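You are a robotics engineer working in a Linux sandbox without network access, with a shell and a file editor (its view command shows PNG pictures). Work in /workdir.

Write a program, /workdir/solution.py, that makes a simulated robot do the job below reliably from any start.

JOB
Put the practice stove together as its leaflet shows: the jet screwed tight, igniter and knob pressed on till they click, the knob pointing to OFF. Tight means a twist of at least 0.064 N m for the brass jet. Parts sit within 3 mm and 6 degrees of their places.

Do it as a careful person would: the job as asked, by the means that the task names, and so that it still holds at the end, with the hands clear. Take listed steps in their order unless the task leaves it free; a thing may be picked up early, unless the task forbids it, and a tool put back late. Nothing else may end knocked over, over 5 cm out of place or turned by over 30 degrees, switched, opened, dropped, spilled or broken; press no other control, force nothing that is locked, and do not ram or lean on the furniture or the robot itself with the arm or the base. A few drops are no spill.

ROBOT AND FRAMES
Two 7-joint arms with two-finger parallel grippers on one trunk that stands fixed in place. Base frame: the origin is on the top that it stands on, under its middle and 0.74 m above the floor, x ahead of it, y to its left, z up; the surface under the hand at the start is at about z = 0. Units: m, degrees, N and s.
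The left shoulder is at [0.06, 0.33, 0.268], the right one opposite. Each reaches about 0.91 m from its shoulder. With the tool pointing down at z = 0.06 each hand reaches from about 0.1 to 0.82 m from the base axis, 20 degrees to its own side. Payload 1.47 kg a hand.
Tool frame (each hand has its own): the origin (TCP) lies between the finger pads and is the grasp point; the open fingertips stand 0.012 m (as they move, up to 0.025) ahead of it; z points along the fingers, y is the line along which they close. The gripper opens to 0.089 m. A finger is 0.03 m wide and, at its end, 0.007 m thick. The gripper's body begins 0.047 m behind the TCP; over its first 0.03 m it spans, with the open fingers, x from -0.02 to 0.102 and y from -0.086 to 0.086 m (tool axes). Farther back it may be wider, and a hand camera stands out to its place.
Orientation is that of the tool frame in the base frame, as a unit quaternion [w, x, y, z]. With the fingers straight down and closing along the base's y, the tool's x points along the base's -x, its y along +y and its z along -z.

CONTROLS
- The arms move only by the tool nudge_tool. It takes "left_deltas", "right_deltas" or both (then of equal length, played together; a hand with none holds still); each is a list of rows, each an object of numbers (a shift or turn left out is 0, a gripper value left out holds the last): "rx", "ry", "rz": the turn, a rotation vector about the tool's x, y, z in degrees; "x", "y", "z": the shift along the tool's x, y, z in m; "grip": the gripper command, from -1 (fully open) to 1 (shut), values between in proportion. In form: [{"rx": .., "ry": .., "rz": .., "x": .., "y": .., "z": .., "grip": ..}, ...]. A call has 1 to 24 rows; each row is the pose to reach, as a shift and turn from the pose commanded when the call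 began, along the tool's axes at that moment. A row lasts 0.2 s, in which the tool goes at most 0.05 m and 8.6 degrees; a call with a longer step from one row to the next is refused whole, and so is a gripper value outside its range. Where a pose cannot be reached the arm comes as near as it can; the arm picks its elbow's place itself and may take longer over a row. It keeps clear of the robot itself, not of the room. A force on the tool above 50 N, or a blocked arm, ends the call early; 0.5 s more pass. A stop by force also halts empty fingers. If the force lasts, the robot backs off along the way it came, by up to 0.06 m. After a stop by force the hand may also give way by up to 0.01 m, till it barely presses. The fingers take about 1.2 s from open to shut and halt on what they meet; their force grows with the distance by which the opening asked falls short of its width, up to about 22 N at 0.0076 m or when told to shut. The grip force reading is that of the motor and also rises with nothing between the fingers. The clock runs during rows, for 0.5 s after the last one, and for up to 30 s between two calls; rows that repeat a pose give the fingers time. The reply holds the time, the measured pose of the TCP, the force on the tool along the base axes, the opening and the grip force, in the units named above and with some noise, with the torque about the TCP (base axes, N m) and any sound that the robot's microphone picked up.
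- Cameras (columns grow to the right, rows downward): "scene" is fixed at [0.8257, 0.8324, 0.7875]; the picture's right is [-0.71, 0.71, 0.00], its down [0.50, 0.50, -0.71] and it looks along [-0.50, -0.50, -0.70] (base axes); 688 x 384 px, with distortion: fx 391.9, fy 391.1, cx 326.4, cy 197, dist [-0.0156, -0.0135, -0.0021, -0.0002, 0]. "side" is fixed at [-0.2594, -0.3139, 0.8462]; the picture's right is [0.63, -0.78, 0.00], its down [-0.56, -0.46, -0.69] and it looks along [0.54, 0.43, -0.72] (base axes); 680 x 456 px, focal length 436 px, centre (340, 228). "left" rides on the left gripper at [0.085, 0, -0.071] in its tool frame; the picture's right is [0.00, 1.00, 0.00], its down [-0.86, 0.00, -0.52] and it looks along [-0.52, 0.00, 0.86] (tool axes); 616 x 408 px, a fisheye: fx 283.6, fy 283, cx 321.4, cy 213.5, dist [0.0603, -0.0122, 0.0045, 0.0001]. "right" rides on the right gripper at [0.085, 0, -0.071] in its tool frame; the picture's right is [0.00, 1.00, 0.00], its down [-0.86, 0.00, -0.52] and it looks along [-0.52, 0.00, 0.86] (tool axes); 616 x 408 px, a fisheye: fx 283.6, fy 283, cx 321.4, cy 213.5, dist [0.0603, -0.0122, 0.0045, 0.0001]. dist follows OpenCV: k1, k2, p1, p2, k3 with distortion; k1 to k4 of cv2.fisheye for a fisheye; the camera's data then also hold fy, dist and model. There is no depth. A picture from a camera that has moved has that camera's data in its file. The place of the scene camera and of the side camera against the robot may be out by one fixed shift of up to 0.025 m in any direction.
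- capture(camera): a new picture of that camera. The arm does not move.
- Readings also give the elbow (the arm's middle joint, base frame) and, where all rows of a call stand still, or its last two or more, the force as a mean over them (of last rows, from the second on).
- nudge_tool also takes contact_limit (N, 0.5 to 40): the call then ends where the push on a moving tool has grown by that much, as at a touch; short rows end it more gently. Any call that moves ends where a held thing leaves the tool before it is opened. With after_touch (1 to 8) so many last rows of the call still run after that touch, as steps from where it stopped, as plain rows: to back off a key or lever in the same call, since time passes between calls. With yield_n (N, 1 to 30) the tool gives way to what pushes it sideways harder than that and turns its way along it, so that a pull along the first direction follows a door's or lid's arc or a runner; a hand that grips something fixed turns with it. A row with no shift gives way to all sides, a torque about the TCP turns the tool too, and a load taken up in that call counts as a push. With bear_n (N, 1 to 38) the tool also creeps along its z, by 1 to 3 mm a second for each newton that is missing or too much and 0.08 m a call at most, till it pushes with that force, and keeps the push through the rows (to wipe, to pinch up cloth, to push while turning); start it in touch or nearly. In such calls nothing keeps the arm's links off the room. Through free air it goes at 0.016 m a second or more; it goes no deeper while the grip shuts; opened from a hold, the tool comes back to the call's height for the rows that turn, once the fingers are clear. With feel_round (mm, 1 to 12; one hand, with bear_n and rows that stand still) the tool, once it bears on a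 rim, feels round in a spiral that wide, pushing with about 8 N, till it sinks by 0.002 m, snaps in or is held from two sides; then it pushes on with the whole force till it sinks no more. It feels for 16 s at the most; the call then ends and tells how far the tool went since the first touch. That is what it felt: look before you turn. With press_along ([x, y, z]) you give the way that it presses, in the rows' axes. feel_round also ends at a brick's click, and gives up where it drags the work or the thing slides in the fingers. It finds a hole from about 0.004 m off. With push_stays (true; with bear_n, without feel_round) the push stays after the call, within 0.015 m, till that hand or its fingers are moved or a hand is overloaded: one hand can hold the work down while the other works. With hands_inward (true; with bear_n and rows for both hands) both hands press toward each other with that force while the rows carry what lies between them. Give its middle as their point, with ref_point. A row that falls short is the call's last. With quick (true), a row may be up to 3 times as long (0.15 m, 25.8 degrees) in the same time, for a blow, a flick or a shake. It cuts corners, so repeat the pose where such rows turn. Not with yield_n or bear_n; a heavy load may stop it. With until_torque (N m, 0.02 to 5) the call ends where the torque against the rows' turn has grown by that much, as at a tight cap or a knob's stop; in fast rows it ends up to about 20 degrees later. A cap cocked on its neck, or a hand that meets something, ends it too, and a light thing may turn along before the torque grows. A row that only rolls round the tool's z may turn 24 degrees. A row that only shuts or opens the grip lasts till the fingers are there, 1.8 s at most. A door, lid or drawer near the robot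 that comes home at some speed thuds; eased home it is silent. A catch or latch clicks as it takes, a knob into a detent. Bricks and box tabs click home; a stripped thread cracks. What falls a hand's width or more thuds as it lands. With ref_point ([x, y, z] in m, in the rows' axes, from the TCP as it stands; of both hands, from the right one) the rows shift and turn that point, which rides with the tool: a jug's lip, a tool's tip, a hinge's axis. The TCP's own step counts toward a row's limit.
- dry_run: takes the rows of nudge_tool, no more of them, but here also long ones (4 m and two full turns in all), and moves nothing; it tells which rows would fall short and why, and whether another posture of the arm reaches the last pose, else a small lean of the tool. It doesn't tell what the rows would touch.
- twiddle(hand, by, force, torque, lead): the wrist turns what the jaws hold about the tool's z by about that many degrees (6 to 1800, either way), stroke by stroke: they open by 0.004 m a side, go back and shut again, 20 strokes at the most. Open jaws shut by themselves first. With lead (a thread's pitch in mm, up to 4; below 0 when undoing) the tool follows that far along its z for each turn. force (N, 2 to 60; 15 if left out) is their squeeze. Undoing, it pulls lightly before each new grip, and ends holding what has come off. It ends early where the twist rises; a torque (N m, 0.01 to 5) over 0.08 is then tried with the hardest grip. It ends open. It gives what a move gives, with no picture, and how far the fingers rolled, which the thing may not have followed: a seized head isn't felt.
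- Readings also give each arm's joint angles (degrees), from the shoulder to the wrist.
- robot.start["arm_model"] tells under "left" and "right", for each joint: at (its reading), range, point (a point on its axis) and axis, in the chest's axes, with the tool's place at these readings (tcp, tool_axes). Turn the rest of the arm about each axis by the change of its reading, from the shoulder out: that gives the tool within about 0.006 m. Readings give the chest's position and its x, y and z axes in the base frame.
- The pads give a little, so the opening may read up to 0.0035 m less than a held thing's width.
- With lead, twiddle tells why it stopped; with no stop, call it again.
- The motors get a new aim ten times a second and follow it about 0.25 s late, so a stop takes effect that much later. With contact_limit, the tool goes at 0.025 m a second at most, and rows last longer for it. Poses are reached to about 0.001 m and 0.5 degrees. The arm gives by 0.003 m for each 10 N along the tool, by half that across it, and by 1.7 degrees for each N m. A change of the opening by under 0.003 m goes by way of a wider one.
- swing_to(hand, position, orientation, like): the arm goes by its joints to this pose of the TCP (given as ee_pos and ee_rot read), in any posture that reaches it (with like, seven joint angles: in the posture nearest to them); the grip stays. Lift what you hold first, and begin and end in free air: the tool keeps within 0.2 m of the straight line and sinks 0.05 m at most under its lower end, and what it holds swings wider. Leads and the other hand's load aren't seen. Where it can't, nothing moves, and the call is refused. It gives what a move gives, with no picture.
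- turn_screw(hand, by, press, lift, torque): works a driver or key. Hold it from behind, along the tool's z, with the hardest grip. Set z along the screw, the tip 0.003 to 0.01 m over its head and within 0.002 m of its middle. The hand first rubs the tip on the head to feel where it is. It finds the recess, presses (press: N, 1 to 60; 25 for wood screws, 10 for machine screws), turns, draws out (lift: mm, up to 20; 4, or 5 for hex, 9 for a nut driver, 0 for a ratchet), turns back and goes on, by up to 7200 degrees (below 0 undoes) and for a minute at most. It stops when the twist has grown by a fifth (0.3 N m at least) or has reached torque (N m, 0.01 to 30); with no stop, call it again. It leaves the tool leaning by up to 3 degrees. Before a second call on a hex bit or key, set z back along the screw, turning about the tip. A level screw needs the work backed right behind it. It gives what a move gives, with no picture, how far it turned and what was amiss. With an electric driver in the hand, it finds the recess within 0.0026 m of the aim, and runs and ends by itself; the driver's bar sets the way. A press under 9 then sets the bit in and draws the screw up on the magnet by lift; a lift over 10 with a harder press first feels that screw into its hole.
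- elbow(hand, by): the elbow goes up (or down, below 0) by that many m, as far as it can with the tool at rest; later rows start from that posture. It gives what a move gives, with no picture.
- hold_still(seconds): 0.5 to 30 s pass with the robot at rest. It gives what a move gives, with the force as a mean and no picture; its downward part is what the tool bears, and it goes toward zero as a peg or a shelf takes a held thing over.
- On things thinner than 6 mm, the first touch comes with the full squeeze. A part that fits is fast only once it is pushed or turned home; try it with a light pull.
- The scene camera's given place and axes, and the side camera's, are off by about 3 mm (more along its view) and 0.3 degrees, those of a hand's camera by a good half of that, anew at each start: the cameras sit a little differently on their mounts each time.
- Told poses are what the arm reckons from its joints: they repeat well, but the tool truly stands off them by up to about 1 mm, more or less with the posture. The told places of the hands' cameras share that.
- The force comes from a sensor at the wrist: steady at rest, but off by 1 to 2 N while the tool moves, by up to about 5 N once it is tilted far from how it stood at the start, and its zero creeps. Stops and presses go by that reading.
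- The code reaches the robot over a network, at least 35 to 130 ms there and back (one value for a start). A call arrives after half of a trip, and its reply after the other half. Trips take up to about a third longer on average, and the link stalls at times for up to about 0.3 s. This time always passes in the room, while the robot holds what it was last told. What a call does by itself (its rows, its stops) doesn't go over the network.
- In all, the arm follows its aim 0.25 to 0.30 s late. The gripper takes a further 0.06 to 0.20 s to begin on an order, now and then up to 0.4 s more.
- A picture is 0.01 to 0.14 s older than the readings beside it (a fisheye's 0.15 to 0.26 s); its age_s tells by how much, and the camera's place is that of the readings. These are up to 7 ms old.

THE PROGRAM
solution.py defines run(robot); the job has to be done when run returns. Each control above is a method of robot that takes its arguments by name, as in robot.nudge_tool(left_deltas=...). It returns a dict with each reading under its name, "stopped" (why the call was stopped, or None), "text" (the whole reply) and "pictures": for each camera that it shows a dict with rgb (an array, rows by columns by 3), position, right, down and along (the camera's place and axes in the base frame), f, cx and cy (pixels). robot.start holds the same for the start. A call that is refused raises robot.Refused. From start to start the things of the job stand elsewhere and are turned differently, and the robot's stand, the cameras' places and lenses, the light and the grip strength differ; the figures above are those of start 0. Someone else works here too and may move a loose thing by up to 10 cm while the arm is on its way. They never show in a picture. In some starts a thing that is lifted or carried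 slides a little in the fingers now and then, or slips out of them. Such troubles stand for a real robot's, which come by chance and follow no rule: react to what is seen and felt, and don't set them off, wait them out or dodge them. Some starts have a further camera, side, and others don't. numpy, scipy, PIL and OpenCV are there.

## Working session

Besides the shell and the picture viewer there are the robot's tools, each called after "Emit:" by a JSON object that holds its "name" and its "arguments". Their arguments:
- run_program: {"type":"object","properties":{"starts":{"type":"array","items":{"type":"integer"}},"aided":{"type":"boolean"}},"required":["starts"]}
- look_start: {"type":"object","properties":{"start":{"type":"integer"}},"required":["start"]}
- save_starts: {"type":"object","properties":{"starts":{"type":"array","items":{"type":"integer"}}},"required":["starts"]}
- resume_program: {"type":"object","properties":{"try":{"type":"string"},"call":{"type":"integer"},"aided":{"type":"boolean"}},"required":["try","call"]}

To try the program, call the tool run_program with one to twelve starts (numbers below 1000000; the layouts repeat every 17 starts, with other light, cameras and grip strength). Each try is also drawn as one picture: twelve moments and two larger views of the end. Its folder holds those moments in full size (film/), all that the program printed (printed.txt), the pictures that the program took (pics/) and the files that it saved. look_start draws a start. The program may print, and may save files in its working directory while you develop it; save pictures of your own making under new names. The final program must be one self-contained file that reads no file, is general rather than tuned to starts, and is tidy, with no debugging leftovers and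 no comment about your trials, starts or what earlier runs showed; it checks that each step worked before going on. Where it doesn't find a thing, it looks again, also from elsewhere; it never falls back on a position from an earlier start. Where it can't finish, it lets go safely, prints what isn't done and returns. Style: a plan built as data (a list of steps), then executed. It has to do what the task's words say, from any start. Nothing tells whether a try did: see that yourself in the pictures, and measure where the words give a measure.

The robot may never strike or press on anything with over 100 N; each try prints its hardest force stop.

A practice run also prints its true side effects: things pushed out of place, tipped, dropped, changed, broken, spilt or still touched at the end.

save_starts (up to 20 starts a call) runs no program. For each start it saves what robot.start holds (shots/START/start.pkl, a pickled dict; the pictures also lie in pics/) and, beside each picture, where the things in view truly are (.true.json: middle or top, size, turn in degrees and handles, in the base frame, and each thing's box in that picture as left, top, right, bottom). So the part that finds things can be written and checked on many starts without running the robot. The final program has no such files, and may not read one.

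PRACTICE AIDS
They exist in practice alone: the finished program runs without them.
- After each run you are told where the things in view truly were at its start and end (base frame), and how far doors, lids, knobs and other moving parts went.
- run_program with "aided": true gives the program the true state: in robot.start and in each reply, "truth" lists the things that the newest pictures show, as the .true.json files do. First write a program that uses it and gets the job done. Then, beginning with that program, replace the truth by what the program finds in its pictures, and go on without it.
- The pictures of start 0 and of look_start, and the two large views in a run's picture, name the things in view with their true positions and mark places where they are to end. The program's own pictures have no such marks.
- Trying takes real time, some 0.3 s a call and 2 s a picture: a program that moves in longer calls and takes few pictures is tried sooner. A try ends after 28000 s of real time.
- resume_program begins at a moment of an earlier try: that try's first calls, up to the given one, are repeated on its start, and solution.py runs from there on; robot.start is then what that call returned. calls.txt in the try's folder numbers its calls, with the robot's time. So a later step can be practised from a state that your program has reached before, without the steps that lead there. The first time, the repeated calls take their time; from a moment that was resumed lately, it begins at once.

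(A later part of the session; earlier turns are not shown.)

```bash
cd /workdir; cat src/60_bench.py
```

```text
# ---------------------------------------------------------------- keeping track of the things

TABLE_MIDDLE, TABLE_HALF = (0.3, 0.05), (0.6, 0.85)
# Where each hand's camera looks straight down from: x, y toward the hand's own side, height.
FIRST_LOOKOUTS = [(0.2, 0.52, 0.42), (0.5, 0.42, 0.46), (0.46, 0.12, 0.46), (0.2, 0.1, 0.42)]
OTHER_LOOKOUTS = [(0.02, 0.6, 0.34), (0.33, 0.62, 0.34), (0.58, 0.5, 0.42), (0.35, 0.3, 0.34), (0.42, 0.0, 0.42),
                  (0.14, 0.05, 0.34)]


class Bench:
    """Where the things are, as far as the hands' cameras have shown.

    rough names the parts that were only seen from afar, doubts holds where to look for those that must be found
    anew, and seated the seat of each step that is done."""

    def __init__(self, rig, steps):
        self.rig, self.steps = rig, steps
        self.poses, self.rough, self.doubts, self.seated = {}, set(), {}, {}
        self.table_edges = self.bare_spots = self.bare_room = None

    @property
    def stove(self):
        return self.poses[STOVE.name]

    def note(self, name, shape, pose):
        self.poses[name], self.rig.solids[name] = pose, shape.solids(pose)
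        if shape is STOVE:
            for step, seat in self.seated.items():
                self.note(step.name, step.part, pose @ seat)

    def forget(self, name):
        self.rig.solids.pop(name, None)
        self.rough.discard(name)
        return self.poses.pop(name, None)

    def doubt(self, step, pose):
        """Notes that the part is to be looked for on whatever lies under this pose."""
        place = apply(pose, step.part.middle)
        over_stove = self.rig.solids[STOVE.name][0].distance(place * (1, 1, 0)) <= 0
        self.doubts[step.name] = np.r_[place[:2], min(place[2], 0.11 if over_stove else 0.03)]

    def fixtures(self):
        return [solid for thing in (STOVE, LEAFLET, HOLDER) for solid in self.rig.solids.get(thing.name, [])]

    def free(self, points, margin=0.004, without=()):
        """Which of the points lie clear of all known things."""
        return np.min([solid.distance(points) for solid in TRUNK + self.rig.obstacles(without)], axis=0) > margin

    def relief(self, grid):
        """The height of the known things that a part could come to rest on."""
        return np.max([(solid.distance(grid + solid.pose[2, 3] * UP) < 0.008) * (solid.pose[2, 3] + solid.half[2])
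                       for solid in self.rig.obstacles([LEAFLET.name])], axis=0)

    def on_table(self, points):
        return (points[..., :2] @ self.table_edges[:, :2].T + self.table_edges[:, 2]).max(-1) < 0.02

    def vacant(self, step, poses):
        """Those of the poses that no other part of the same kind has."""
        taken = [self.poses[other.name] for other in self.steps
                 if other is not step and other.part is step.part and other.name in self.poses]
        return [pose for pose in poses if all(norm((pose - other)[:3, 3]) > 0.015 for other in taken)]

    def seats(self, step):
        return self.vacant(step, [self.stove @ seat for seat in step.seats])

    def slots(self, step):
        return self.vacant(step, [self.poses[HOLDER.name] @ slot for slot in SLOTS])

    def ledges(self, step):
        spots = apply(self.stove, LEDGES)
        things = [solid for other in self.seated for solid in self.rig.solids[other.name]]
        return [spot for spot in spots if all(solid.distance(spot) > step.part.radius + 0.01 for solid in things)]

    def clear_spots(self, step, near):
        """Free places on the table that one of the hands reaches with ease, the nearest first."""
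        radius = step.part.radius
        spots = self.bare_spots[(self.bare_room > radius + 0.02)
                                & self.free(self.bare_spots + 0.02 * UP, radius + 0.06, [step.name])]
        reach = np.min([norm(spots[:, :2] - arm.chain.shoulder[:2], axis=1) for arm in self.rig.arms], axis=0)
        spots = spots[(reach > 0.24) & (reach < 0.5) & (spots[:, 0] > 0.1)]
        chosen = []
        for spot in spots[np.argsort(norm(spots - near, axis=1))]:
            if len(chosen) < 6 and all(norm(spot - other) > 0.07 for other in chosen):
                chosen.append(spot)
        return chosen

    # Taking pictures

    def look_over(self, lookouts):
        views = []
        for arm in self.rig.arms:
            arm.set_opening(FULL_OPENING)
            for x, y, height in lookouts:
                if arm.go_to_any([camera_aimed(np.array([x, y * arm.side, 0]), height, yaw, 31)
                                  for yaw in range(0, 360, 30)]) is not None:
                    views.append(arm.look())
        return views

    def look_round(self, target, distance, count, arm=None):
        """Views of a point from several sides, by this arm or the nearer one, and by the other if need be."""
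        views, arm = [], arm or min(self.rig.arms, key=lambda arm: norm((arm.chain.shoulder - target)[:2]))
        for arm in (arm, arm.other):
            first = yaw_of(arm.pose) + 180
            arm.set_opening(FULL_OPENING)
            for side in (0, 120, -120)[:count]:
                for slack, farther in ((15, 0), (45, 0.06), (90, 0.14)):
                    if arm.go_to_any([camera_aimed(target, distance + farther, first + side + turn, pitch)
                                      for turn in (0, -slack, slack) for pitch in (0, farther * 200)]) is not None:
                        views.append(arm.look())
                        break
            if len(views) >= min(count, 2):
                return views
        raise Trouble("neither hand gets a view of the place")

    # The first look at everything

    def survey(self):
        """Finds the fixtures, sets both hands' cameras by the stove, and finds the parts."""
        self.rig.solids["unknown"] = [Solid.block(upright(), (0.25, 1), (-1, 1), (0, 0.27))]
        self.rig.call("nudge_tool", **{f"{arm.name}_deltas": arm.rows_to(moved(arm.pose, 0.05 * UP), 0.02)
                                       for arm in self.rig.arms})
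        views = self.look_over(FIRST_LOOKOUTS)
        for fixture in (STOVE, LEAFLET, HOLDER):
            if not self.find_fixture(fixture, views):
                views += self.look_over(OTHER_LOOKOUTS)
                if not self.find_fixture(fixture, views):
                    raise Hopeless(f"the {fixture.name} is not to be seen")
        self.forget("unknown")
        for step, slot in zip((step for step in self.steps if step.part is PRONG), SLOTS):
            self.note(step.name, PRONG, self.poses[HOLDER.name] @ slot)
        for arm in reversed(self.rig.arms):
            self.calibrate(arm)
        self.find_fixture(LEAFLET, views)
        table = Overhead(views, [view.depth(self.rig.obstacles()) for view in views], TABLE_MIDDLE, TABLE_HALF, 0.003)
        room = table.cell * ndimage.distance_transform_edt(table.layer("table", 0) > 0.5)
        self.table_edges = ConvexHull(table.grid[room > 0.02][:, :2]).equations
        self.bare_spots, self.bare_room = table.grid[::10, ::10].reshape(-1, 3), room[::10, ::10].ravel()
        on_table = self.on_table(table.grid)
        for step in sorted(self.steps, key=lambda step: -step.part.radius):
            if step.name not in self.poses:
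                score, pose = table.best(step.part.spots(upright(), "table")[:2], (0,),
                                         on_table & self.free(table.grid + 0.01 * UP))
                if score > 0.45:
                    self.note(step.name, step.part, pose)
                    if step.part.marks:
                        self.doubt(step, pose)
        self.rough = set(self.poses)

    def find_fixture(self, fixture, views):
        before = self.forget(fixture.name)
        depths = [view.depth(self.fixtures()) for view in views]
        score, pose = Overhead(views, depths, TABLE_MIDDLE, TABLE_HALF, 0.006).best(fixture.spots, range(0, 360, 3))
        seen = score > 0.45
        if fixture.pieces:
            found = fit(views, depths, fixture.pieces, pose, (0.005, 0.005, 0, 0, 0, 2))
            pose, seen = found.pose, score > 0.15 and found.support > 0.25
        if seen or before is not None:
            self.note(fixture.name, fixture, pose if seen else before)
        return seen

    def calibrate(self, arm):
        """Measures how the camera sits on the hand, from views of the stove with the hand turned."""
        burner = apply(self.stove, (0, 0, STOVE_HEIGHT))
        views = self.look_round(burner, 0.24, 3, arm) + self.look_round(burner, 0.17, 1, arm)
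        views = [view for view in views if view.arm is arm]
        change, support, *_ = solve_outlines(
            views, [view.depth() for view in views], STOVE.pieces,
            lambda change: [inv(view.told @ nudged(change[6:])) @ self.stove @ nudged(change) for view in views],
            (0.004, 0.004, 0, 0.1, 0.1, 2, 0.002, 0.002, 0.002, 0.2, 0.2, 0.2), 10)
        if support < 0.6:
            raise Trouble(f"the {arm.name} camera does not show the stove where it should be")
        arm.mount_error, arm.calibrated = nudged(change[6:]), True
        self.note(STOVE.name, STOVE, self.stove @ upright(*change[:2], yaw=change[5]))

    # Measuring things whose place is about known

    def silhouettes(self, view, steps):
        """The pixels that these parts cover."""
        return view.fill([apply(self.poses[step.name], piece.points) for step in steps if step.name in self.poses
                          for piece in step.part.pieces], np.eye(4), 2)

    def sight_stove(self, views, held=False):
        prongs = [step for step in self.seated if step.part is PRONG]
        depths = [view.depth(masked=self.silhouettes(view, prongs) | held) for view in views]
        found = fit(views, depths, STOVE.pieces, self.stove, (0.0007, 0.0007, 0, 0, 0, 0.2), 5)
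        if found.support > 0.8 and found.count > 60:
            self.note(STOVE.name, STOVE, found.pose)

    def lay_on(self, step, views, depths, pose, spread):
        """Lays the part's outlines on the views; shifts and turns count along the base's axes."""
        part, pieces = step.part, step.part.pieces
        if part is PRONG and tilt_of(pose) < 20:
            pieces = [replace(piece, lowest=0.03) for piece in pieces]
        if part is CAP and norm((pose - self.stove @ step.seats[0])[:3, 3]) < 0.005:
            pieces = [rim(21.5, 10.6, "light")]
        about = upright(*apply(pose, part.core.mean(0)))
        return max((fit(views, depths, pieces, pose @ upright(yaw=turn), spread, about=about)
                    for turn in ((0, 20, 40) if part is JET else (0,))), key=lambda found: found.support)

    def tinted(self, step, views, depths, pose):
        """The share of the part, as far as it is in view, that shows its colour."""
        tints = np.concatenate([view.tints(step.part.colour, apply(pose, step.part.core), depth)
                                for view, depth in zip(views, depths)])
        return tints.mean() if len(tints) > 3 else 0.5

    def sight(self, step, view):
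        """Notes the exact place of a part that was seen from afar; False if it isn't about there."""
        part, pose = step.part, self.poses[step.name]
        rest = inv(upright(*pose[:3, 3], yaw_of(pose))) @ pose
        overhead = Overhead([view], [view.depth(self.fixtures())], pose[:2, 3], np.full(2, part.radius + 0.05), 0.001)
        turns = np.arange(-9, 10, 3) if part is PRONG else part.yaws(rest, 6)
        score, place = overhead.best(part.spots(rest, "not black" if part is PRONG else "table"), yaw_of(pose) + turns,
                                     norm(overhead.grid[..., :2] - pose[:2, 3], axis=-1) < 0.018, pose[2, 3])
        if score > 0.45:
            self.note(step.name, part, place @ rest)
        self.rough.discard(step.name)
        return self.refine(step, view)

    def refine(self, step, view):
        """Corrects the part's place by a close view; False if the view shows that it isn't there."""
        pose, depths = self.poses[step.name], [view.depth(self.fixtures())]
        spread = (0.002, 0.002, 0, 0, 0, 4 if step.part.symmetry or tilt_of(pose) > 10 else 0)
        found = self.lay_on(step, [view], depths, pose, spread)
        if found.support > 0.5 and found.count > 20:
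            self.note(step.name, step.part, found.pose)
        return self.tinted(step, [view], depths, self.poses[step.name]) >= 0.5

    def sits_right(self, step, seat, arm, sides, level):
        """Whether views from several sides show the part in its seat, leaning by no more than level."""
        part = step.part
        views = self.look_round(apply(self.stove @ seat, part.core.mean(0)), 0.17, sides, arm)
        self.sight_stove(views)
        depths = [view.depth(self.fixtures()) for view in views]
        found = self.lay_on(step, views, depths, self.stove @ seat, (0.002, 0.002, 0.002, 3, 3, 3 if part.symmetry else 0))
        off = inv(self.stove @ seat) @ found.pose
        return (min(found.support, found.key_support) > 0.35 and self.tinted(step, views, depths, found.pose) > 0.3
                and norm(apply(off, part.middle) - part.middle) < (0.004 if part is PRONG else 0.003) and tilt_of(off) < level
                and (not part.symmetry or abs(yaw_of(off)) < 5))

    # Finding a part that may lie anywhere and any way up

    def colour_depths(self, step, views):
        """The views' depths, without the other parts that have this one's colour."""
        others = [other for other in self.steps if other is not step and other.part.colour == step.part.colour]
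        return [view.depth(self.fixtures(), self.silhouettes(view, others)) for view in views]

    def guesses(self, step, views, middle, half, cell):
        """Likely poses of the part, as (score, pose, whether it rests flat); only a near search tries all ways up."""
        part, found = step.part, []
        overhead = Overhead(views, self.colour_depths(step, views), middle, half, cell)
        on_table = self.on_table(overhead.grid)
        on_stove = self.rig.solids[STOVE.name][0].distance(overhead.grid + 0.01 * UP) < 0
        for height, ground, allowed in ((0, "table", on_table), (STOVE_HEIGHT, "pale", on_stove)):
            allowed = allowed & self.free(overhead.grid + (height + 0.01) * UP)
            for rest in part.rests if allowed.any() else ():
                score, place = overhead.best(part.spots(rest, ground), part.yaws(rest, 2000 * cell + 3), allowed, height)
                found.append((score, place @ rest, True))
        if max(half) < 0.3:
            relief = self.relief(overhead.grid)
            for score, pose in overhead.tumble(part.colour, part.core, part.shell(), on_table, relief)[:60]:
                if all(flat or norm(apply(pose, part.middle) - apply(other, part.middle)) > 0.008
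                       or norm((pose - other)[:3, 2]) > 0.4 for _, other, flat in found):
                    found.append((score, pose, False))
        return sorted((guess for guess in found if guess[0] > 0.2), key=lambda guess: -guess[0])

    def turned_right(self, part, views, depths, found):
        """The fit of a nearly round part, turned about its axis to where its key pieces show best."""
        if not part.marks or found.key_support > 0.6:
            return found
        pieces = [piece if piece.key else replace(piece, tone=None) for piece in part.pieces]
        best = max((fit(views, depths, pieces, found.pose @ upright(yaw=yaw), (0, 0, 0, 0, 0, 5), 4)
                    for yaw in range(0, 360, 10)), key=lambda each: each.support * min(1, each.count / 30))
        return replace(found, pose=best.pose, key_support=best.key_support)

    def recognise(self, step, views, place):
        """Notes the part's whole pose if close views show it near this place; plain ways of lying count as likelier."""
        part = step.part
        depths = [view.depth(self.fixtures()) for view in views]
        guesses = self.guesses(step, views, place[:2], np.full(2, part.radius + 0.045), min(0.001 + part.radius / 50, 0.003))
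        guesses = [guess for rank, guess in enumerate(guesses) if rank < 8 or guess[2]]
        guesses += [(1, seat, True) for seat in self.seats(step) if norm((seat[:3, 3] - place)) < 0.07]
        found = []
        for _, pose, flat in guesses:
            for spread, bonus in [((0.003, 0.003, 0.003, 6, 6, 6), 0), ((0.003, 0.003, 0, 0, 0, 6), 0.06)][:1 + flat]:
                each = self.lay_on(step, views, depths, pose, spread)
                merit = each.support * self.tinted(step, views, depths, each.pose) * min(1, each.count / 40)
                if norm((apply(each.pose, part.middle) - place)[:2]) < 0.07:
                    found.append((merit * min(1, 0.5 + each.key_support) + bonus - 0.1 * (tilt_of(each.pose) > 130), each))
        merit, best = max(found, key=lambda each: each[0], default=(0, None))
        if merit > 0.4:
            self.note(step.name, part, part.settled(self.turned_right(part, views, depths, best).pose))
        return step.name in self.poses

    def close_in(self, step, place):
        """Looks for the part from close by, and follows what those views show."""
        for _ in range(3):
            views = self.look_round(place, 0.18 + step.part.radius / 2, 3)
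            self.forget(step.name)
            if self.recognise(step, views, place):
                return True
            guesses = self.guesses(step, views, place[:2], (0.22, 0.22), 0.003)
            if not guesses or guesses[0][0] < 0.4:
                return False
            place = apply(guesses[0][1], step.part.middle)
        return False

    def search(self, step, near):
        """Looks for a part round the place where it was last, then over the whole table."""
        if near is not None and self.close_in(step, near):
            return
        for lookouts in (OTHER_LOOKOUTS, FIRST_LOOKOUTS):
            views = self.look_over(lookouts)
            guesses = self.guesses(step, views, TABLE_MIDDLE, TABLE_HALF, 0.003)[:1]
            for fixture in (STOVE, HOLDER):
                guesses += self.guesses(step, views, self.poses[fixture.name][:2, 3], (0.22, 0.22), 0.003)[:1]
            for _, pose, _ in sorted(guesses, key=lambda guess: -guess[0]):
                if self.close_in(step, apply(pose, step.part.middle)):
                    return
        raise Hopeless(f"the {step.name} is not to be seen")

    def locate(self, step):
        if step.name in self.doubts or step.name not in self.poses:
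            self.search(step, self.doubts.get(step.name))
            self.doubts.pop(step.name, None)
```

```bash
cd /workdir; cat src/70_work.py src/90_plan.py
```

```text
# ---------------------------------------------------------------- choosing how to move a part

HOVER = 0.06
SPARE_OPENING = 0.014


@dataclass
class Errand:
    """An arm hovers in a posture, takes a part from source, and brings it by the posture end to goal.

    planned is the tool's pose in the part's frame, grip the same as it turns out."""
    arm: Arm
    hold: Hold
    planned: np.ndarray
    source: np.ndarray
    posture: np.ndarray
    end: np.ndarray
    goal: np.ndarray
    to_seat: bool
    grip: np.ndarray = None


class Planner:
    """Finds errands for one step's part, and avoids those that have failed."""

    def __init__(self, bench, step):
        self.rig, self.bench, self.step, self.part = bench.rig, bench, step, step.part
        self.failed, self.wrist_may_flip = [], False

    def drawback(self, arm, posture, pose, to_seat):
        """A posture counts as worse if it is far off, has been tried in vain, or hides the part from the camera."""
        tried = [each.posture for each in self.failed if each.arm is arm and each.to_seat == to_seat
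                 and each.posture[5] * posture[5] > 0 and apart(each.source, pose) < 0.03]
        if len(tried) > 1:
            return np.inf
        sight = np.linspace((arm.chain.pose(posture) @ CAMERA_MOUNT)[:3, 3], pose[:3, 3] + 0.005 * UP, 30)
        blocked = pose[2, 3] < STOVE_HEIGHT / 2 and self.rig.solids[STOVE.name][0].distance(sight).min() < 0.01
        return (np.abs(posture - arm.posture).max() / 300 + 0.7 * blocked
                + 1.5 * any(np.abs(posture - earlier).max() < 40 for earlier in tried))

    def errands(self, pose, grips, goals_for, to_seat):
        """Ways to take the part at this pose with one of the grips and bring it to one of that grip's goals.

        The handiest come first."""
        balls, found = hand_balls(grips[0][0].width + SPARE_OPENING), []
        burner = [step.name for step, seat in self.bench.seated.items() if norm(seat[:2, 3]) < 0.001]
        obstacles = self.rig.obstacles([self.step.name, *burner])
        for arm in self.rig.arms:
            picks = [(cost + self.drawback(arm, posture, pose, to_seat), number, posture) for cost, number, posture
                     in arm.options([pose @ grip for _, grip in grips], balls, obstacles, HOVER)]
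            weighed = set()
            for cost, number, posture in sorted(picks, key=lambda pick: pick[0]):
                if (number, posture[5] > 0) in weighed or len(weighed) > 7 or np.isinf(cost):
                    continue
                weighed.add((number, posture[5] > 0))
                hold, grip = grips[number]
                goals = goals_for(grip)
                ends = arm.options([goal @ grip for goal in goals], balls, obstacles, self.step.entry + 0.035,
                                   None if self.wrist_may_flip else posture[5])
                found += [(cost + more + np.abs(end - posture).max() / 300,
                           Errand(arm, hold, grip, pose, posture, end, goals[goal], to_seat)) for more, goal, end in ends]
        return [errand for _, errand in sorted(found, key=lambda each: each[0])]

    def first_passable(self, errands, leads_on=lambda goal: True):
        """The first of the errands for which the hand finds its way with the part."""
        blocked = []
        for errand in errands:
            if len(blocked) < 4 and not any(errand.posture is posture for posture in blocked) and leads_on(errand.goal):
                balls = np.vstack([hand_balls(errand.hold.width), self.part.balls(errand.planned)])
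                if errand.arm.route(errand.posture, errand.end, balls, self.rig.obstacles([self.step.name]),
                                    errand.arm.other.rest):
                    return errand
                blocked.append(errand.posture)
        return None

    def seats(self, grip):
        """The poses that the part may have on the stove; a ring is held clear of the igniter and the sockets."""
        turns = self.part.alike
        if self.part.bore:
            turns = [upright(yaw=bearing - np.degrees(np.arctan2(grip[1, 3], grip[0, 3]))) for bearing in (90, 180, 270)]
        return [seat @ turn for seat in self.bench.seats(self.step) for turn in turns]

    def onward(self, pose):
        """Errands that bring the part to its seat or, if it has fallen over, stand it up on the stove's edge."""
        part = self.part
        errands = self.errands(pose, part.grips(part.holds[:1]), self.seats, True)
        if errands or not part.side_holds or tilt_of(pose) < 20:
            return errands
        if part is PRONG:
            return self.errands(pose, part.grips(part.side_holds), self.seats, True)
        ledges = [upright(*spot, yaw) for spot in self.bench.ledges(self.step) for yaw in range(0, 360, 30)]
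        return self.errands(pose, part.grips(part.side_holds), lambda _: ledges, False)

    def to_better_place(self, pose):
        """An errand to a free place from where the part can go onward."""
        part = self.part
        rest = max(part.rests, key=lambda rest: rest[2, :3] @ pose[2, :3])
        goals = [upright(*spot, yaw) @ rest for spot in self.bench.clear_spots(self.step, pose[:3, 3])
                 for yaw in range(0, 360, 60)]
        choices = [part.grips([hold], leans) for leans in ((0,), (-8, 8, -15, 15), (-22, 22, -30, 30), (38, 45))
                   for hold in part.holds]
        if part is PRONG and tilt_of(pose) < 45:
            goals = self.bench.slots(self.step)
        elif tilt_of(rest) > 45:
            choices = [part.grips(part.side_holds, leans) for leans in ((0,), (-8, 8), (-15, 15))]
        serves = {}

        def leads_on(goal):
            if id(goal) not in serves:
                serves[id(goal)] = bool(self.onward(goal))
            return serves[id(goal)]

        for grips in choices if goals else ():
            errand = self.first_passable(self.errands(pose, grips, lambda _: goals, False), leads_on)
            if errand:
                return errand
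        return None

    def plan(self):
        """The next errand. The wrist flips over with a part only as a last resort, since that takes it high up."""
        pose = self.bench.poses[self.step.name]
        for flip in (False, True):
            self.wrist_may_flip = flip
            errand = self.first_passable(self.onward(pose)) or self.to_better_place(pose)
            if errand:
                return errand
        self.failed = []
        raise Missing("neither hand can get at it as it seems to lie")


# ---------------------------------------------------------------- moving a part

ROUNDS = 24
JET_LEAD = 1.25
JET_TORQUE = 0.12
JET_START = 0.0035


class Fitter:
    """Carries out one step, again and again until the part sits right."""

    def __init__(self, bench, step):
        self.rig, self.bench, self.step, self.part = bench.rig, bench, step, step.part
        self.planner, self.errand, self.mounts = Planner(bench, step), None, 0

    def hover(self):
        errand = self.errand = self.planner.plan()
        errand.arm.other.park()
        errand.arm.set_opening(errand.hold.width + SPARE_OPENING)
        if not errand.arm.travel(errand.posture):
            raise Trouble("the hand finds no way to it")
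        return errand

    def pick(self):
        """Takes the part and lifts it."""
        bench, step = self.bench, self.step
        if step.name in bench.rough and not bench.sight(step, self.hover().arm.look()):
            raise Missing("it is not where it was")
        errand = self.hover()
        arm, width = errand.arm, errand.hold.width
        arm.move(drawn_back(errand.source @ errand.planned, HOVER))
        arm.approach(errand.source @ errand.planned)
        if not bench.refine(step, arm.look()):
            raise Missing("it is not where it was")
        errand.source = bench.poses[step.name]
        aim = errand.source @ errand.planned
        short = (aim - arm.pose)[:3, 3] @ aim[:3, 2]
        if short > 0.004:
            raise Trouble("the fingers did not get down to it")
        arm.move(moved(aim, -max(short, 0) * aim[:3, 2]))
        arm.nudge([{"grip": 1}])
        if not max(width - 0.004, 0.001) < arm.opening < width + 0.004:
            raise Missing("the fingers did not close on it")
        off = inv(aim) @ arm.pose
        off[1, 3] *= bool(self.part.bore)
        errand.grip = errand.planned @ off
        bench.forget(step.name)
        arm.take(self.part.balls(errand.grip))
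        arm.move(moved(arm.pose, HOVER * UP), 0.01)
        self.measure_grip(arm.look())

    def measure_grip(self, view):
        """Finds how the part now sits between the pads; it may have slid down and turned."""
        errand, depths = self.errand, [view.depth()]
        pads = view.tool @ frame((0, 0, fingertip(errand.hold.width) - 0.005))
        in_pads, loose = inv(pads) @ view.tool @ inv(errand.grip), 1 if self.part.bore else 0.3
        spread, found = (0.0012, 0.0005, 0.002, 2 * loose, 2.5, 3 if self.part is CUP else loose), []
        for slide, turn in itertools.product((0, 0.005, 0.01, 0.015, 0.02), (0, -8, 8)):
            pose = moved(pads @ frame(rotation=spin((0, turn, 0))) @ in_pads, -slide * UP)
            each = fit([view], depths, self.part.pieces, pose, spread, 6, pads)
            found.append((each.support + 0.06 * (not slide and not turn) - slide, each))
        best = max(found, key=lambda each: each[0])[1]
        if best.support > 0.4:
            errand.grip = inv(best.pose) @ view.tool
            errand.arm.load = self.part.balls(errand.grip)

    def bring(self):
        """Carries the part over its goal and lines it up there."""
        errand, arm = self.errand, self.errand.arm

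        def over(rise):
            return moved(errand.goal @ errand.grip, (self.step.entry + rise) * UP)

        if not arm.travel(errand.end) and arm.go_to_any([over(0.035)]) is None:
            raise Trouble("the hand finds no way with it")
        view = arm.look()
        self.measure_grip(view)
        if errand.to_seat:
            in_stove = inv(self.bench.stove) @ errand.goal
            self.bench.sight_stove([view], view.fill([self.part.corners], view.tool @ inv(errand.grip), 3))
            errand.goal = self.bench.stove @ in_stove
        if norm(unspin(arm.pose[:3, :3].T @ over(0)[:3, :3])) > 5:
            arm.go_to_any([over(0.035)])
        arm.settle(over(0.008))

    def insert(self):
        """Lowers the part into its seat, feeling round for it where it lands on a rim."""
        step, arm, seated = self.step, self.errand.arm, self.errand.goal @ self.errand.grip
        entered = seated[2, 3] + step.entered + self.errand.hold.short
        arm.move(moved(seated, step.lowest * UP), 0.0025, contact_limit=3)
        if arm.pose[2, 3] > entered:
            arm.nudge([{}] * 2, bear_n=step.force, feel_round=5, press_along=(-arm.pose[2, :3]).tolist())
        if arm.pose[2, 3] > entered or apart(arm.pose, seated) > 0.006:
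            return False
        if not step.fasten and apart(arm.pose, seated) > 0.0007:
            arm.move(frame((*seated[:2, 3], arm.pose[2, 3] + 0.0005), seated[:3, :3]), 0.001, contact_limit=2)
        return True

    def work_in(self):
        arm = self.errand.arm
        for _ in range(3):
            self.bring()
            if self.insert():
                return
            arm.move(moved(arm.pose, (self.step.entry + 0.02) * UP), 0.005)
        raise Trouble("it does not go in")

    def let_go(self, pose):
        """Leaves the part at this pose, which is yet to be checked."""
        arm = self.errand.arm
        opening = arm.opening + (0.006 if self.part.bore else 0.01)
        self.bench.note(self.step.name, self.part, pose)
        self.bench.doubt(self.step, pose)
        arm.take(None)
        arm.set_opening(opening)
        arm.withdraw(HOVER)
        self.errand = None

    def set_down(self):
        errand = self.errand
        if self.part is PRONG and tilt_of(errand.goal) < 5:
            self.work_in()
        else:
            self.bring()
            errand.arm.move(moved(errand.goal @ errand.grip, -0.003 * UP), 0.0025, contact_limit=3)
        self.let_go(errand.goal)

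    def mount(self):
        bench, step, errand = self.bench, self.step, self.errand
        seat, self.rig.heard = inv(bench.stove) @ errand.goal, ""
        self.work_in()
        bench.doubt(step, errand.goal)
        if step.fasten:
            step.fasten(errand)
        self.let_go(errand.goal)
        self.mounts += 1
        if step.level and not any(bench.sits_right(step, seat, errand.arm, sides, step.level if self.mounts < 3 else 5.5)
                                  for sides in (2, 3)):
            raise (Hopeless if step.fasten else Trouble)(f"the {step.name} does not sit right")
        bench.doubts.pop(step.name)
        bench.seated[step] = seat

    def free_hand(self):
        """After a mishap, puts back what the hand holds, or else lowers it where it is, and draws the hand away."""
        errand, arm = self.errand, self.errand.arm
        if arm.held_width is None:
            self.errand = None
            arm.set_opening(max(arm.opening, errand.hold.width + SPARE_OPENING))
            arm.withdraw(np.clip(0.2 - arm.pose[2, 3], 0, HOVER))
        elif errand.goal is not errand.source:
            errand.goal, errand.end, errand.to_seat = errand.source, errand.posture, False
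            arm.move(moved(arm.pose, np.clip(0.17 - arm.pose[2, 3], 0, HOVER) * UP), 0.01)
            self.set_down()
        else:
            for _ in range(6):
                if arm.move(moved(arm.pose, -0.06 * UP), 0.005, contact_limit=3):
                    break
            self.let_go(arm.pose @ inv(errand.grip))

    def attempt(self):
        self.bench.locate(self.step)
        self.pick()
        if self.errand.to_seat:
            self.mount()
        else:
            self.set_down()

    def learn_from(self, trouble):
        print(f"{self.step.name}: {trouble}")
        if isinstance(trouble, Dropped):
            self.errand.arm.take(None)
            self.bench.doubt(self.step, trouble.tool @ inv(self.errand.grip))
        elif isinstance(trouble, Missing):
            self.bench.doubt(self.step, self.bench.poses[self.step.name])
        elif self.errand:
            self.planner.failed.append(replace(self.errand))

    def perform(self):
        for tries_left in range(ROUNDS, -3, -1):
            try:
                if self.errand:
                    self.free_hand()
                elif tries_left > 0:
                    self.attempt()
            except Trouble as trouble:
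                self.learn_from(trouble)
            if self.step in self.bench.seated:
                return
        raise Hopeless(f"the {self.step.name} could not be put in place")


def press_till_click(errand):
    arm = errand.arm
    for force in (10, 14, 18):
        if "snap" not in arm.rig.heard:
            arm.nudge([{}] * 5, bear_n=force)
    if "snap" not in arm.rig.heard:
        raise Trouble("it does not click")


def screw_tight(errand):
    """Takes a new grip that is square on the thread, then turns until the twist rises with the jet right down."""
    arm, seated = errand.arm, errand.goal @ errand.planned
    arm.take(None)
    arm.set_opening(errand.hold.width + 0.008)
    arm.move(moved(seated, JET_START * UP))
    for _ in range(4):
        reply = arm.rig.call("twiddle", hand=arm.name, by=720, lead=JET_LEAD, torque=JET_TORQUE)
        if "torque asked for" in (reply["stopped"] or ""):
            if arm.pose[2, 3] < seated[2, 3] + 0.002:
                return
            arm.rig.call("twiddle", hand=arm.name, by=-270, lead=-JET_LEAD)
    raise Trouble("it does not come tight")


# ---------------------------------------------------------------- the plan

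@dataclass(eq=False)
class Step:
    """A part and the seats that it may take, in the stove's frame.

    It comes straight down from the height entry over the seat, no farther than lowest, and counts as gone in
    below entered. force is the push while it feels for its seat. It is then looked at, and may lean by level; with
    no level, it is the fastening that proves its fit."""
    name: str
    part: Part
    seats: list
    entry: float
    entered: float = 0.003
    lowest: float = -0.004
    force: float = 5.0
    level: float = 4.5
    fasten: object = None


def on_stove(height, x=0.0, y=0.0):
    return [upright(x, y, STOVE_HEIGHT + height)]


PLAN = [
    Step("igniter", IGNITER, on_stove(0, x=0.053), entry=0.012, entered=0.004, force=8, level=None,
         fasten=press_till_click),
    Step("jet", JET, on_stove(0), entry=0.009, entered=0.006, level=None, fasten=screw_tight),
    Step("drip ring", DRIP_RING, on_stove(0), entry=0.034, entered=0.007, level=1.2),
    Step("burner cup", CUP, on_stove(0), entry=0.034),
    Step("flame ring", FLAME_RING, on_stove(0.018), entry=0.018),
    Step("flame ring cover", COVER, on_stove(0.030), entry=0.008, lowest=0.0015),
    Step("crown", CROWN, on_stove(0.029), entry=0.012, lowest=-0.001),
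    Step("crown cap", CAP, on_stove(0.045), entry=0.008),
    *(Step(f"pan prong {number}", PRONG, SOCKETS, entry=0.026) for number in (1, 2, 3, 4)),
    Step("knob", KNOB, on_stove(0.002, y=-0.15), entry=0.013, entered=0.005, force=8, fasten=press_till_click),
]


def run(robot):
    rig = Rig(robot)
    bench = Bench(rig, PLAN)
    try:
        bench.survey()
        for step in PLAN:
            Fitter(bench, step).perform()
    except (Trouble, Hopeless) as trouble:
        print(f"Giving up: {trouble}")
    for arm in rig.arms:
        try:
            arm.park()
        except Trouble as trouble:
            print(trouble)
    left = [step.name for step in PLAN if step not in bench.seated]
    print(f"Not done: {', '.join(left)}" if left else "The stove is put together.")
```

```bash
cd /workdir; ls dev; cat dev/x_debug.py dev/x_on.py dev/x_drop.py; cat dev/off.py dev/m3.py dev/r2.py dev/g3.py; ls runs | tail -20; nproc; free -g
```

```text
base0.py
build.sh
c1.py
cam.py
camL.pkl
dims.py
e1.py
e2.py
e3.py
e4.py
e5.py
e6.py
ed.py
f1.py
f2.py
f3.py
g1.py
g2.py
g3.py
g4.py
h1.py
h2.py
h3.py
h4.py
h5.py
k1.py
k2.py
k3.py
kin0.py
m1.py
m2.py
m3.py
meas.py
off.py
p1.py
p2.py
p3.py
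p4.py
p5.py
r1.py
r2.py
r3.py
r4.py
r5.py
r6.py
s1.py
s2.py
s3.py
sheet.py
show_parts.py
t1.py
t2.py
t3.py
t4.py
t5.py
x_asm.py
x_common.py
x_debug.py
x_drop.py
x_on.py
x_parts.py
x_rings.py
x_survey.py
x_t.py


# ---- debugging hooks (development only)
import pickle, time, traceback, builtins, sys, resource
np.set_printoptions(precision=1, suppress=True, linewidth=200)
LOG = open('log.txt', 'a')
STATE = dict(n=0, calls=0, rig=None, tag='survey', t0=time.time(), fits=[])
def log(*a):
    builtins.print(f"[{STATE['calls']} {STATE['rig'].now['clock']:.0f}s]" if STATE['rig'] else '', *a, file=LOG, flush=True)
def print(*a):
    log('PRINT', *a)
    if not globals().get('QUIET') or str(a[0]).startswith(('Not done', 'The stove', 'Giving')): builtins.print(*a)
_call = Rig.call
def call(self, control, **kw):
    STATE['rig'] = self
    try: r = _call(self, control, **kw)
    except Refusal as e:
        log('REFUSED', control, str(e)[:200], np.array(kw.get('like', 0)).round(0)); raise
    STATE['calls'] += 1
    extra = [l[:110] for l in r['text'].split('\n') if l.startswith(('heard', 'fingers rolled', 'the right tool went', 'the left tool went')) or 'short' in l]
    if r.get('stopped') or extra: log('   ', control, {k: v for k, v in kw.items() if k in ('contact_limit', 'bear_n', 'feel_round')}, (r.get('stopped') or '')[:90], extra)
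    if control == 'capture': STATE['pic'] = r['pictures'][kw['camera']]
    return r
Rig.call = call
_look = Arm.look
def look(self):
    v = _look(self); STATE['n'] += 1; f = sys._getframe(1)
    if f.f_code.co_name == 'look_round': f = f.f_back
    v.tag = f"{STATE['n']:03d}_{STATE['tag']}_{f.f_code.co_name}".replace(' ', '-')
    pic = dict(STATE['pic']); pic['rgb'] = cv2.imencode('.png', np.ascontiguousarray(pic['rgb']))[1]; b = STATE['bench']
    pickle.dump(dict(pic=pic, r={k: x for k, x in self.rig.now.items() if k != 'pictures'}, arm=self.name, mount=self.mount_error, cal=self.calibrated, balance=self.balance,
                     poses=dict(b.poses), call=STATE['calls'], seated={s.name: p for s, p in b.seated.items()}, table=(b.table_edges, b.bare_spots, b.bare_room),
                     mounts={a.name: (a.mount_error, a.balance) for a in self.rig.arms}), open(v.tag + '.pkl', 'wb'))
    return v
Arm.look = look
TN = {'igniter': 'spark igniter', 'jet': 'brass jet', 'flame ring': 'brass flame ring', 'crown': 'brass crown', 'knob': 'stove knob'}
def trues(step):
    n = TN.get(step.name, step.name.rstrip(' 1234'))
    return [t for t in STATE['rig'].now.get('truth') or [] if t['name'] == n]
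def versus(step, pose):
    c = trues(step); at = apply(pose, step.part.middle)
    if not c: return '| no truth, at %s tilt %.0f' % (at * 1000, tilt_of(pose))
    t = min(c, key=lambda t: norm(np.array(t['centre']) - at))
    return f"| truth-est {(np.array(t['centre']) - at) * 1000} tilt {t['tilt']} vs {tilt_of(pose):.1f}"
_fit = fit
def fit(views, *a, **k):
    f = _fit(views, *a, **k); STATE['fits'].append(f); return f
def wrap_method(cls, name, after):
    old = getattr(cls, name)
    def new(self, *a, **k):
        STATE['fits'] = []; t = time.process_time()
        r = old(self, *a, **k)
        after(self, r, *a, **k)
        if time.process_time() - t > 12 and name in ('plan', 'route', 'guesses', 'recognise'): log('slow', name, '%.0f' % (time.process_time() - t))
        return r
    setattr(cls, name, new)
def sups():
    F = STATE['fits']
    return 'none' if not F else f'{F[0].support:.2f}/{F[0].count}' + (f' max {max(f.support for f in F):.2f}' if len(F) > 1 else '')
wrap_method(Bench, 'refine', lambda s, r, step, view: log(' refine', view.tag, r, sups(), versus(step, s.poses[step.name])))
wrap_method(Bench, 'find_fixture', lambda s, r, f, v: log('fixture', f.name, r, sups(), s.poses.get(f.name, np.eye(4))[:2, 3] * 1000))
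wrap_method(Bench, 'calibrate', lambda s, r, arm: log('calibrated', arm.name, arm.mount_error[:3, 3] * 1000, s.stove[:2, 3] * 1000, '%.2f' % yaw_of(s.stove)))
wrap_method(Bench, 'survey', lambda s, r: log('survey misses', [x.name for x in s.steps if x.name not in s.poses]))
wrap_method(Bench, 'sight_stove', lambda s, r, *a: log(' stove', sups(), s.stove[:2, 3] * 1000, '%.2f' % yaw_of(s.stove)))
wrap_method(Bench, 'guesses', lambda s, r, step, views, middle, half, cell: log('  guesses', views[0].tag[:3], '%.2f' % half[0], [f"{g[0]:.2f}{'f' if g[2] else 't'}" for g in r[:5]], versus(step, r[0][1]) if r else ''))
wrap_method(Bench, 'recognise', lambda s, r, step, views, place: log(' RECOGNISE', views[0].tag, len(views), place * 1000, r, sups(), versus(step, s.poses[step.name]) if r else [(t['centre'], t['tilt']) for t in trues(step)]))
def sits(s, r, step, seat, *a):
    f = STATE['fits'][-1]; off = inv(s.stove @ seat) @ f.pose
    log(' SITS', r, f'{f.support:.2f}/{f.count} key {f.key_support:.2f}', (apply(off, step.part.middle) - step.part.middle) * 1000, 'tilt %.1f yaw %.1f' % (tilt_of(off), yaw_of(off)), versus(step, s.stove @ seat))
wrap_method(Bench, 'sits_right', sits)
wrap_method(Planner, 'plan', lambda s, r: log(' plan', r.arm.name, 'seat' if r.to_seat else f'spot {r.goal[:3, 3] * 1000}', 'from', r.source[:3, 3] * 1000, 'q', r.posture.round(0), r.end.round(0), 'lean %.0f' % (180 - tilt_of(r.planned))))
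wrap_method(Arm, 'route', lambda s, r, a, goal, *x, **k: r is None and log('   no route', s.name, a.round(0), goal.round(0)))
_mg = Fitter.measure_grip
def measure_grip(self, view):
    e = self.errand; STATE['fits'] = []; g0 = e.grip; _mg(self, view); d = inv(e.grip) @ g0
    log(' grip', view.tag, sups(), 'open %.1f' % (e.arm.opening * 1000), 'moved', apply(inv(e.grip), self.part.middle) * 1000 - apply(inv(g0), self.part.middle) * 1000, unspin(d[:3, :3]), versus(self.step, view.tool @ inv(e.grip)))
Fitter.measure_grip = measure_grip
wrap_method(Fitter, 'insert', lambda s, r: log(' insert', r, (inv(s.errand.goal) @ s.errand.arm.pose @ inv(s.errand.grip))[:3, 3] * 1000))
_perform = Fitter.perform
def perform(self):
    step = self.step
    STATE['tag'] = step.name; STATE['fitter'] = self; log('=====', step.name, 'real %.0f' % (time.time() - STATE['t0']))
    if not globals().get('GO_ON'): return _perform(self)
    try: _perform(self)
    except Hopeless as e:
        print('SKIPPED', step.name, e)
        if any(a.held_width is not None for a in self.rig.arms): raise
Fitter.perform = perform
_check = Arm.check
def check(self, reply):
    try: return _check(self, reply)
    except Dropped:
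        log('  DROP at', self.pose[:3, 3] * 1000, 'open %.1f' % (self.opening * 1000), (reply['stopped'] or '')[:60]); raise
Arm.check = check
_init = Bench.__init__
def init(self, *a):
    _init(self, *a); STATE['bench'] = self
Bench.__init__ = init
_run = run
def run(robot):
    pickle.dump({k: v for k, v in dict(robot.start).items() if k != 'pictures'}, open('start.pkl', 'wb'))
    try: _run(robot)
    except Exception:
        log(traceback.format_exc()); builtins.print('CRASH', traceback.format_exc()[-600:])
    log('end, real %.0f cpu %.0f MB %.0f' % (time.time() - STATE['t0'], time.process_time(), resource.getrusage(resource.RUSAGE_SELF).ru_maxrss / 1000))
GO_ON = True


# ---- development only: lets parts fall on purpose, to practise the recovery
QUIET = GO_ON = True
ROUNDS = 12
DROPS = dict(rng=None, done=set(), left=None)
ODDS = {'igniter': .9, 'jet': .8, 'knob': .7, 'drip ring': .35, 'burner cup': .35, 'flame ring': .35, 'flame ring cover': .35, 'crown': .5, 'crown cap': .5}
_bring = Fitter.bring
def bring(self):
    if DROPS['rng'] is None: DROPS['rng'] = np.random.default_rng(int(abs(self.bench.stove[0, 3]) * 1e7))
    rng, e = DROPS['rng'], self.errand; arm = e.arm
    if self.step.name not in DROPS['done']:
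        DROPS['done'].add(self.step.name)
        if rng.uniform() < ODDS.get(self.step.name, .55):
            way = [arm.posture] + (arm.route(arm.posture, e.end, arm.tool_balls(), self.rig.obstacles(), low=True) or [])
            lengths = np.r_[0, np.cumsum([np.abs(b - a)[:6].max() + 1e-3 for a, b in zip(way, way[1:])])]
            at = lambda s: np.array([np.interp(s, lengths, np.array(way)[:, j]) for j in range(7)])
            s = rng.uniform() ** 1.3 * lengths[-1]
            arm.travel(at(max(s - 7, 0)))
            rows = arm.rows_to(arm.chain.pose(at(min(s + 7, lengths[-1]))), rng.uniform(.012, .03))
            rows += [dict(rows[-1]) for _ in range(3)]
            for row in rows[max(len(rows) // 2 - 2, 0):]: row['grip'] = float(1 - 2 * (arm.opening + .012) / FULL_OPENING)
            self.rig.call('nudge_tool', **{arm.name + '_deltas': rows})
            log('  INJECTED drop, share %.2f' % (s / lengths[-1]))
            arm.check(dict(stopped='left the tool'))
    _bring(self)
Fitter.bring = bring
_search = Bench.search
def search(self, step, near):
    if near is not None and self.close_in(step, near): return
    raise Hopeless('not seen nearby')
Bench.search = search
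import pickle,glob,json,sys,os,time
def boot(*extra):
    g={}
    for f in sorted(glob.glob('/workdir/src/[0-9]*.py'))+list(extra): exec(compile(open(f).read(),f,'exec'),g)
    return g
class Fake:
    class Refused(Exception): pass
    def __init__(s,start): s.start=start
def shot(s):
    st=pickle.load(open(f'/workdir/shots/{s}/start.pkl','rb')); T=[]
    for f in glob.glob(f'/workdir/shots/{s}/pics/*.true.json'):
        d=json.load(open(f)); d=d if isinstance(d,list) else d.get('things',d)
        for t in d:
            if not any(t['name']==u['name'] and t['centre']==u['centre'] for u in T): T.append(t)
    st['truth']=T
    return Fake(st)
class Run:
    def __init__(s,g,run):
        s.g=g; s.dir='/workdir/runs/'+run
        n=int(run.split('start')[1])
        s.robot=Fake(pickle.load(open(s.dir+'/start.pkl','rb'))) if os.path.exists(s.dir+'/start.pkl') else shot(n%17)
        s.rig=g['Rig'](s.robot)
    def has(s,f): return os.path.exists(f'{s.dir}/{f}.pkl')
    def view(s,f):
        d=pickle.load(open(f'{s.dir}/{f}.pkl','rb')); s.rig.now.update(d['r'])
        arm=[a for a in s.rig.arms if a.name==d['arm']][0]
        v=s.g['View'](d['pic'],arm); v.raw=d['pic']['rgb']; v.r=d['r']; v.tag=f
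        return v
def overlay(g,v,pieces,pose,size=300,depth=None,pad=30,full=False,gain=1.3,text=''):
    import cv2,numpy as np
    S=4; im=cv2.convertScaleAbs(cv2.resize(np.ascontiguousarray(v.raw[:,:,::-1]),None,fx=S,fy=S,interpolation=cv2.INTER_CUBIC),alpha=gain)
    T=np.linalg.inv(v.pose)@pose
    P,n,e,st,_=g['edge_samples'](v,pieces,T,v.depth() if depth is None else depth,2)
    U=v.pixels(g['apply'](T,P)); ok=(np.abs(((U-e)*n).sum(1))<0.8)&(st>0.024)
    U=(U+.5)*S
    for u,o in zip(U,ok): cv2.circle(im,tuple(u.astype(int)),2 if full else 1,(255,255,0) if o else (0,0,255),-1)
    if full: return cv2.resize(im,(size,int(size*408/616)),interpolation=cv2.INTER_AREA)
    if not len(U): U=(v.project(pose[:3,3])[None]+.5)*S
    mid=(U.min(0)+U.max(0))/2; sz=int((U.max(0)-U.min(0)).max()+pad*2)
    im=cv2.resize(cv2.getRectSubPix(im,(sz,sz),tuple(map(float,mid))),(size,size),interpolation=cv2.INTER_AREA)
    cv2.putText(im,text or v.tag,(3,12),0,0.4,(0,255,255),1)
    return im
NAMES={'igniter':'spark igniter','jet':'brass jet','drip':'drip ring','cup':'burner cup','flame':'brass flame ring','cover':'flame ring cover','crown':'brass crown','cap':'crown cap','knob':'stove knob','prong':'pan prong'}
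def tpose(g,t):
    up=g['upright']; n=t['name']; p=up(*t['centre'][:2],t['centre'][2]-t['size'][2]/2,t['yaw'])
    if n=='burner cup': p=p@up(0,-0.007,0,90)
    if n=='stove knob': p=p@up(yaw=90)
    if n=='pan prong': p=p@up(0.031,0,0,180)
    if n=='practice stove': p=up(t['centre'][0],t['centre'][1]+.0555,0)
    return p
def true_near(g,v,key):
    import numpy as np
    c=[t for t in v.r['truth'] if t['name']==NAMES[key.rstrip('0123')]]
    if not c: return None
    return tpose(g,min(c,key=lambda t:np.linalg.norm(np.array(t['centre'])-v.tool[:3,3])))
def calibrate(g,r):
    import numpy as np
    inv=np.linalg.inv; nudged=g['nudged']
    S=tpose(g,[t for t in r.robot.start['truth'] if t['name']=='practice stove'][0])
    V0=[r.view(f'{k}_done') for k in NAMES if r.has(f'{k}_done') and k!='knob']
    for a in r.rig.arms:
        V=[v for v in V0 if v.arm is a]
        if not V: continue
        ch,sup,n=g['solve_outlines'](V,g['STOVE'].pieces,lambda c:[inv(v.told@nudged(c[6:]))@S@nudged(c) for v in V],[.0007,.0007,1e-5,.1,.1,.2,.002,.002,.002,.2,.2,.2],10)
        a.mount_error=nudged(ch[6:]); a.calibrated=True; a.S=S@nudged(ch)
    return S
class Try:
    def __init__(s,g,run):
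        s.g=g; s.dir=glob.glob('/workdir/runs/'+run+'*')[0]; s.robot=Fake(pickle.load(open(s.dir+'/start.pkl','rb'))); s.rig=g['Rig'](s.robot)
        s.bench=g['Bench'](s.rig,g['PLAN']); s.steps={x.name:x for x in g['PLAN']}
    def tags(s,pat='*'): return sorted(os.path.basename(f)[:-4] for f in glob.glob(f'{s.dir}/[0-9][0-9][0-9]_{pat}.pkl'))
    def view(s,n):
        import cv2
        f=glob.glob(f'{s.dir}/{n:03d}_*.pkl')[0] if isinstance(n,int) else f'{s.dir}/{n}.pkl'
        d=pickle.load(open(f,'rb')); s.rig.now.update(d['r']); pic=dict(d['pic']); pic['rgb']=cv2.imdecode(pic['rgb'],1)
        arm=[a for a in s.rig.arms if a.name==d['arm']][0]; arm.balance=d['balance']
        if d['cal']: arm.mount_error,arm.calibrated=d['mount'],True
        v=s.g['View'](pic,arm); v.raw=pic['rgb']; v.r=d['r']; v.tag=os.path.basename(f)[:-4]; v.poses=d['poses']; v.call=d['call']
        s.bench.poses={}; s.rig.solids={}
        shapes={**{k:x.part for k,x in s.steps.items()},**{x.name:x for x in (s.g['STOVE'],s.g['LEAFLET'],s.g['HOLDER'])}}
        s.bench.seated={}
        for k,p in d['poses'].items(): s.bench.note(k,shapes[k],p)
        s.bench.seated={s.steps[k]:p for k,p in d.get('seated',{}).items()}
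        if 'table' in d: s.bench.table_edges,s.bench.bare_spots,s.bench.bare_room=d['table']
        return v
import pickle,numpy as np
O=pickle.load(open('/tmp/m2a.pkl','rb'))+pickle.load(open('/tmp/m2b.pkl','rb'))
sl=np.repeat([0,5,10,15,20],3); null=np.arange(15)==0
rules={'null':lambda R:null*1.,
'now':lambda R:R[:,0]+.06*null-sl/1000,
'b.2':lambda R:R[:,0]+.2*null-sl/1000,
'chg':lambda R:R[:,0]-np.abs(R[:,4])/40-np.abs(R[:,3])/150-np.abs(R[:,2])/30,
'chg2':lambda R:R[:,0]-np.abs(R[:,4])/25-np.abs(R[:,3])/100-np.abs(R[:,2])/20-np.maximum(0,-R[:,3]-1)/20,
'cnt':lambda R:R[:,0]*R[:,1]/(R[:,1]+15)-np.abs(R[:,4])/60-np.abs(R[:,3])/200-np.abs(R[:,2])/30-np.maximum(0,-R[:,3]-1)/20,
'sum':lambda R:(R[:,0]-.3)*R[:,1]/max(R[:,1].mean(),1)-np.abs(R[:,4])/60-np.abs(R[:,3])/200-np.abs(R[:,2])/30-np.maximum(0,-R[:,3]-1)/20}
keys=sorted({(o[2],o[3] if o[2]=='pan prong' else '',o[5],o[4]) for o in O})
for k in keys:
    S=[o[6] for o in O if (o[2],o[3] if o[2]=='pan prong' else '',o[5],o[4])==k]; s=''
    for n,f in rules.items():
        E=np.array([R[np.argmax(f(R))][5:] for R in S]); bad=(E[:,0]>3)|(np.abs(E[:,1])>4)|(np.abs(E[:,2])>5)
        s+=f' {n}:{bad.sum():2d}'
    print('%-38s'%str(k),'%2d'%len(S),s)
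# replay recognise / sight / sits_right on stored views
from r1 import *
import re
mode=sys.argv[1]
for run in sys.argv[2:]:
    t=survey(run); b=t.bench; tags=t.tags(); groups=[]
    for tag in tags:
        n,name,fn=re.match(r'(\d+)_([^_]*)_(.*)',tag).groups()
        if name=='survey': continue
        if groups and groups[-1][:2]==[name,fn]: groups[-1][2].append(tag)
        else: groups.append([name,fn,[tag]])
    first=set(); brought=set()
    for name,fn,T in groups:
        st=t.steps[name.replace('-',' ')]
        for other in PLAN[:PLAN.index(st)]:
            if other not in b.seated:
                seat=other.seats[PLAN.index(other)-8] if other.part is PRONG else other.seats[0]
                b.seated[other]=seat; b.note(other.name,other.part,b.stove@seat)
        t0=time.time()
        if fn=='pick' and name not in first:
            first.add(name)
            if 's' in mode and st.name in b.poses:
                v=raw(t,T[0]); r=b.sight(st,v); print(run[4:],T[0],'sight',r,versus(t,st,b.poses[st.name]))
        if fn=='bring': brought.add(name)
        if fn=='look_round':
            V=[raw(t,x) for x in T]
            if len(V)==2 and 'i' in mode and st.level:
                b.look_round=lambda *a: V; F=[]; old=g['fit']
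                def ff(*a,**k): F.append(old(*a,**k)); return F[-1]
                g['fit']=ff
                seat=st.seats[PLAN.index(st)-8] if st.part is PRONG else st.seats[0]
                r=b.sits_right(st,seat,None,2,st.level); g['fit']=old; f=F[-1]; off=inv(b.stove@seat)@f.pose
                print(run[4:],T[0],'SITS',r,f'{f.support:.2f}/{f.count} key {f.key_support:.2f}',(apply(off,st.part.middle)-st.part.middle)*1000,'tilt %.1f yaw %.1f'%(tilt_of(off),yaw_of(off)),'tint %.2f'%b.tinted(st,V,[v.depth(b.fixtures()) for v in V],f.pose),'|',versus(t,st,b.stove@seat))
            if 'r' in mode and (len(V)==3 or 'R' in mode):
                n=TN.get(st.name,st.name.rstrip(' 1234')); c=[x for x in t.rig.now['truth'] if x['name']==n]
                A=[np.eye(3)-np.outer(v.pose[:3,2],v.pose[:3,2]) for v in V]; aim=np.linalg.solve(sum(A),sum(a@v.pose[:3,3] for a,v in zip(A,V)))
                if not c: print(run[4:],T[0],'no truth'); continue
                x=min(c,key=lambda x:norm(np.array(x['centre'])-aim)); place=np.array(x['centre'])+(.005,-.005,0)
                if norm(place-aim)>.1: print(run[4:],T[0],'far'); continue
                was=b.forget(st.name); r=b.recognise(st,V,place)
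                print(run[4:],T[0],'RECOG',r,'%.0fs'%(time.time()-t0),np.array(x['centre'])*1000,versus(t,st,b.poses[st.name]) if r else x['tilt'],flush=True)
from off import *
import cv2,numpy as np
g=boot()
ims=[]
for a in sys.argv[1:]:
    run,n=a.split(':'); t=Try(g,run); v=t.view(int(n))
    im=cv2.convertScaleAbs(np.ascontiguousarray(v.raw[:,:,::-1]),alpha=1.2); cv2.putText(im,a+' '+v.tag,(5,15),0,.5,(0,255,255),1); ims.append(im)
while len(ims)%3: ims.append(ims[0]*0)
cv2.imwrite('/workdir/v/a.png',np.vstack([np.hstack(ims[i:i+3]) for i in range(0,len(ims),3)]))
018_start34
018_start35
018_start36
018_start37
018_start38
018_start39
018_start40
018_start41
018_start42
018_start43
018_start44
018_start45
019_start34
019_start35
019_start36
019_start37
019_start38
019_start43
019_start44
019_start45
2
               total        used        free      shared  buff/cache   available
Mem:               3           0           3           0           0           3
Swap:              0           0           0
```

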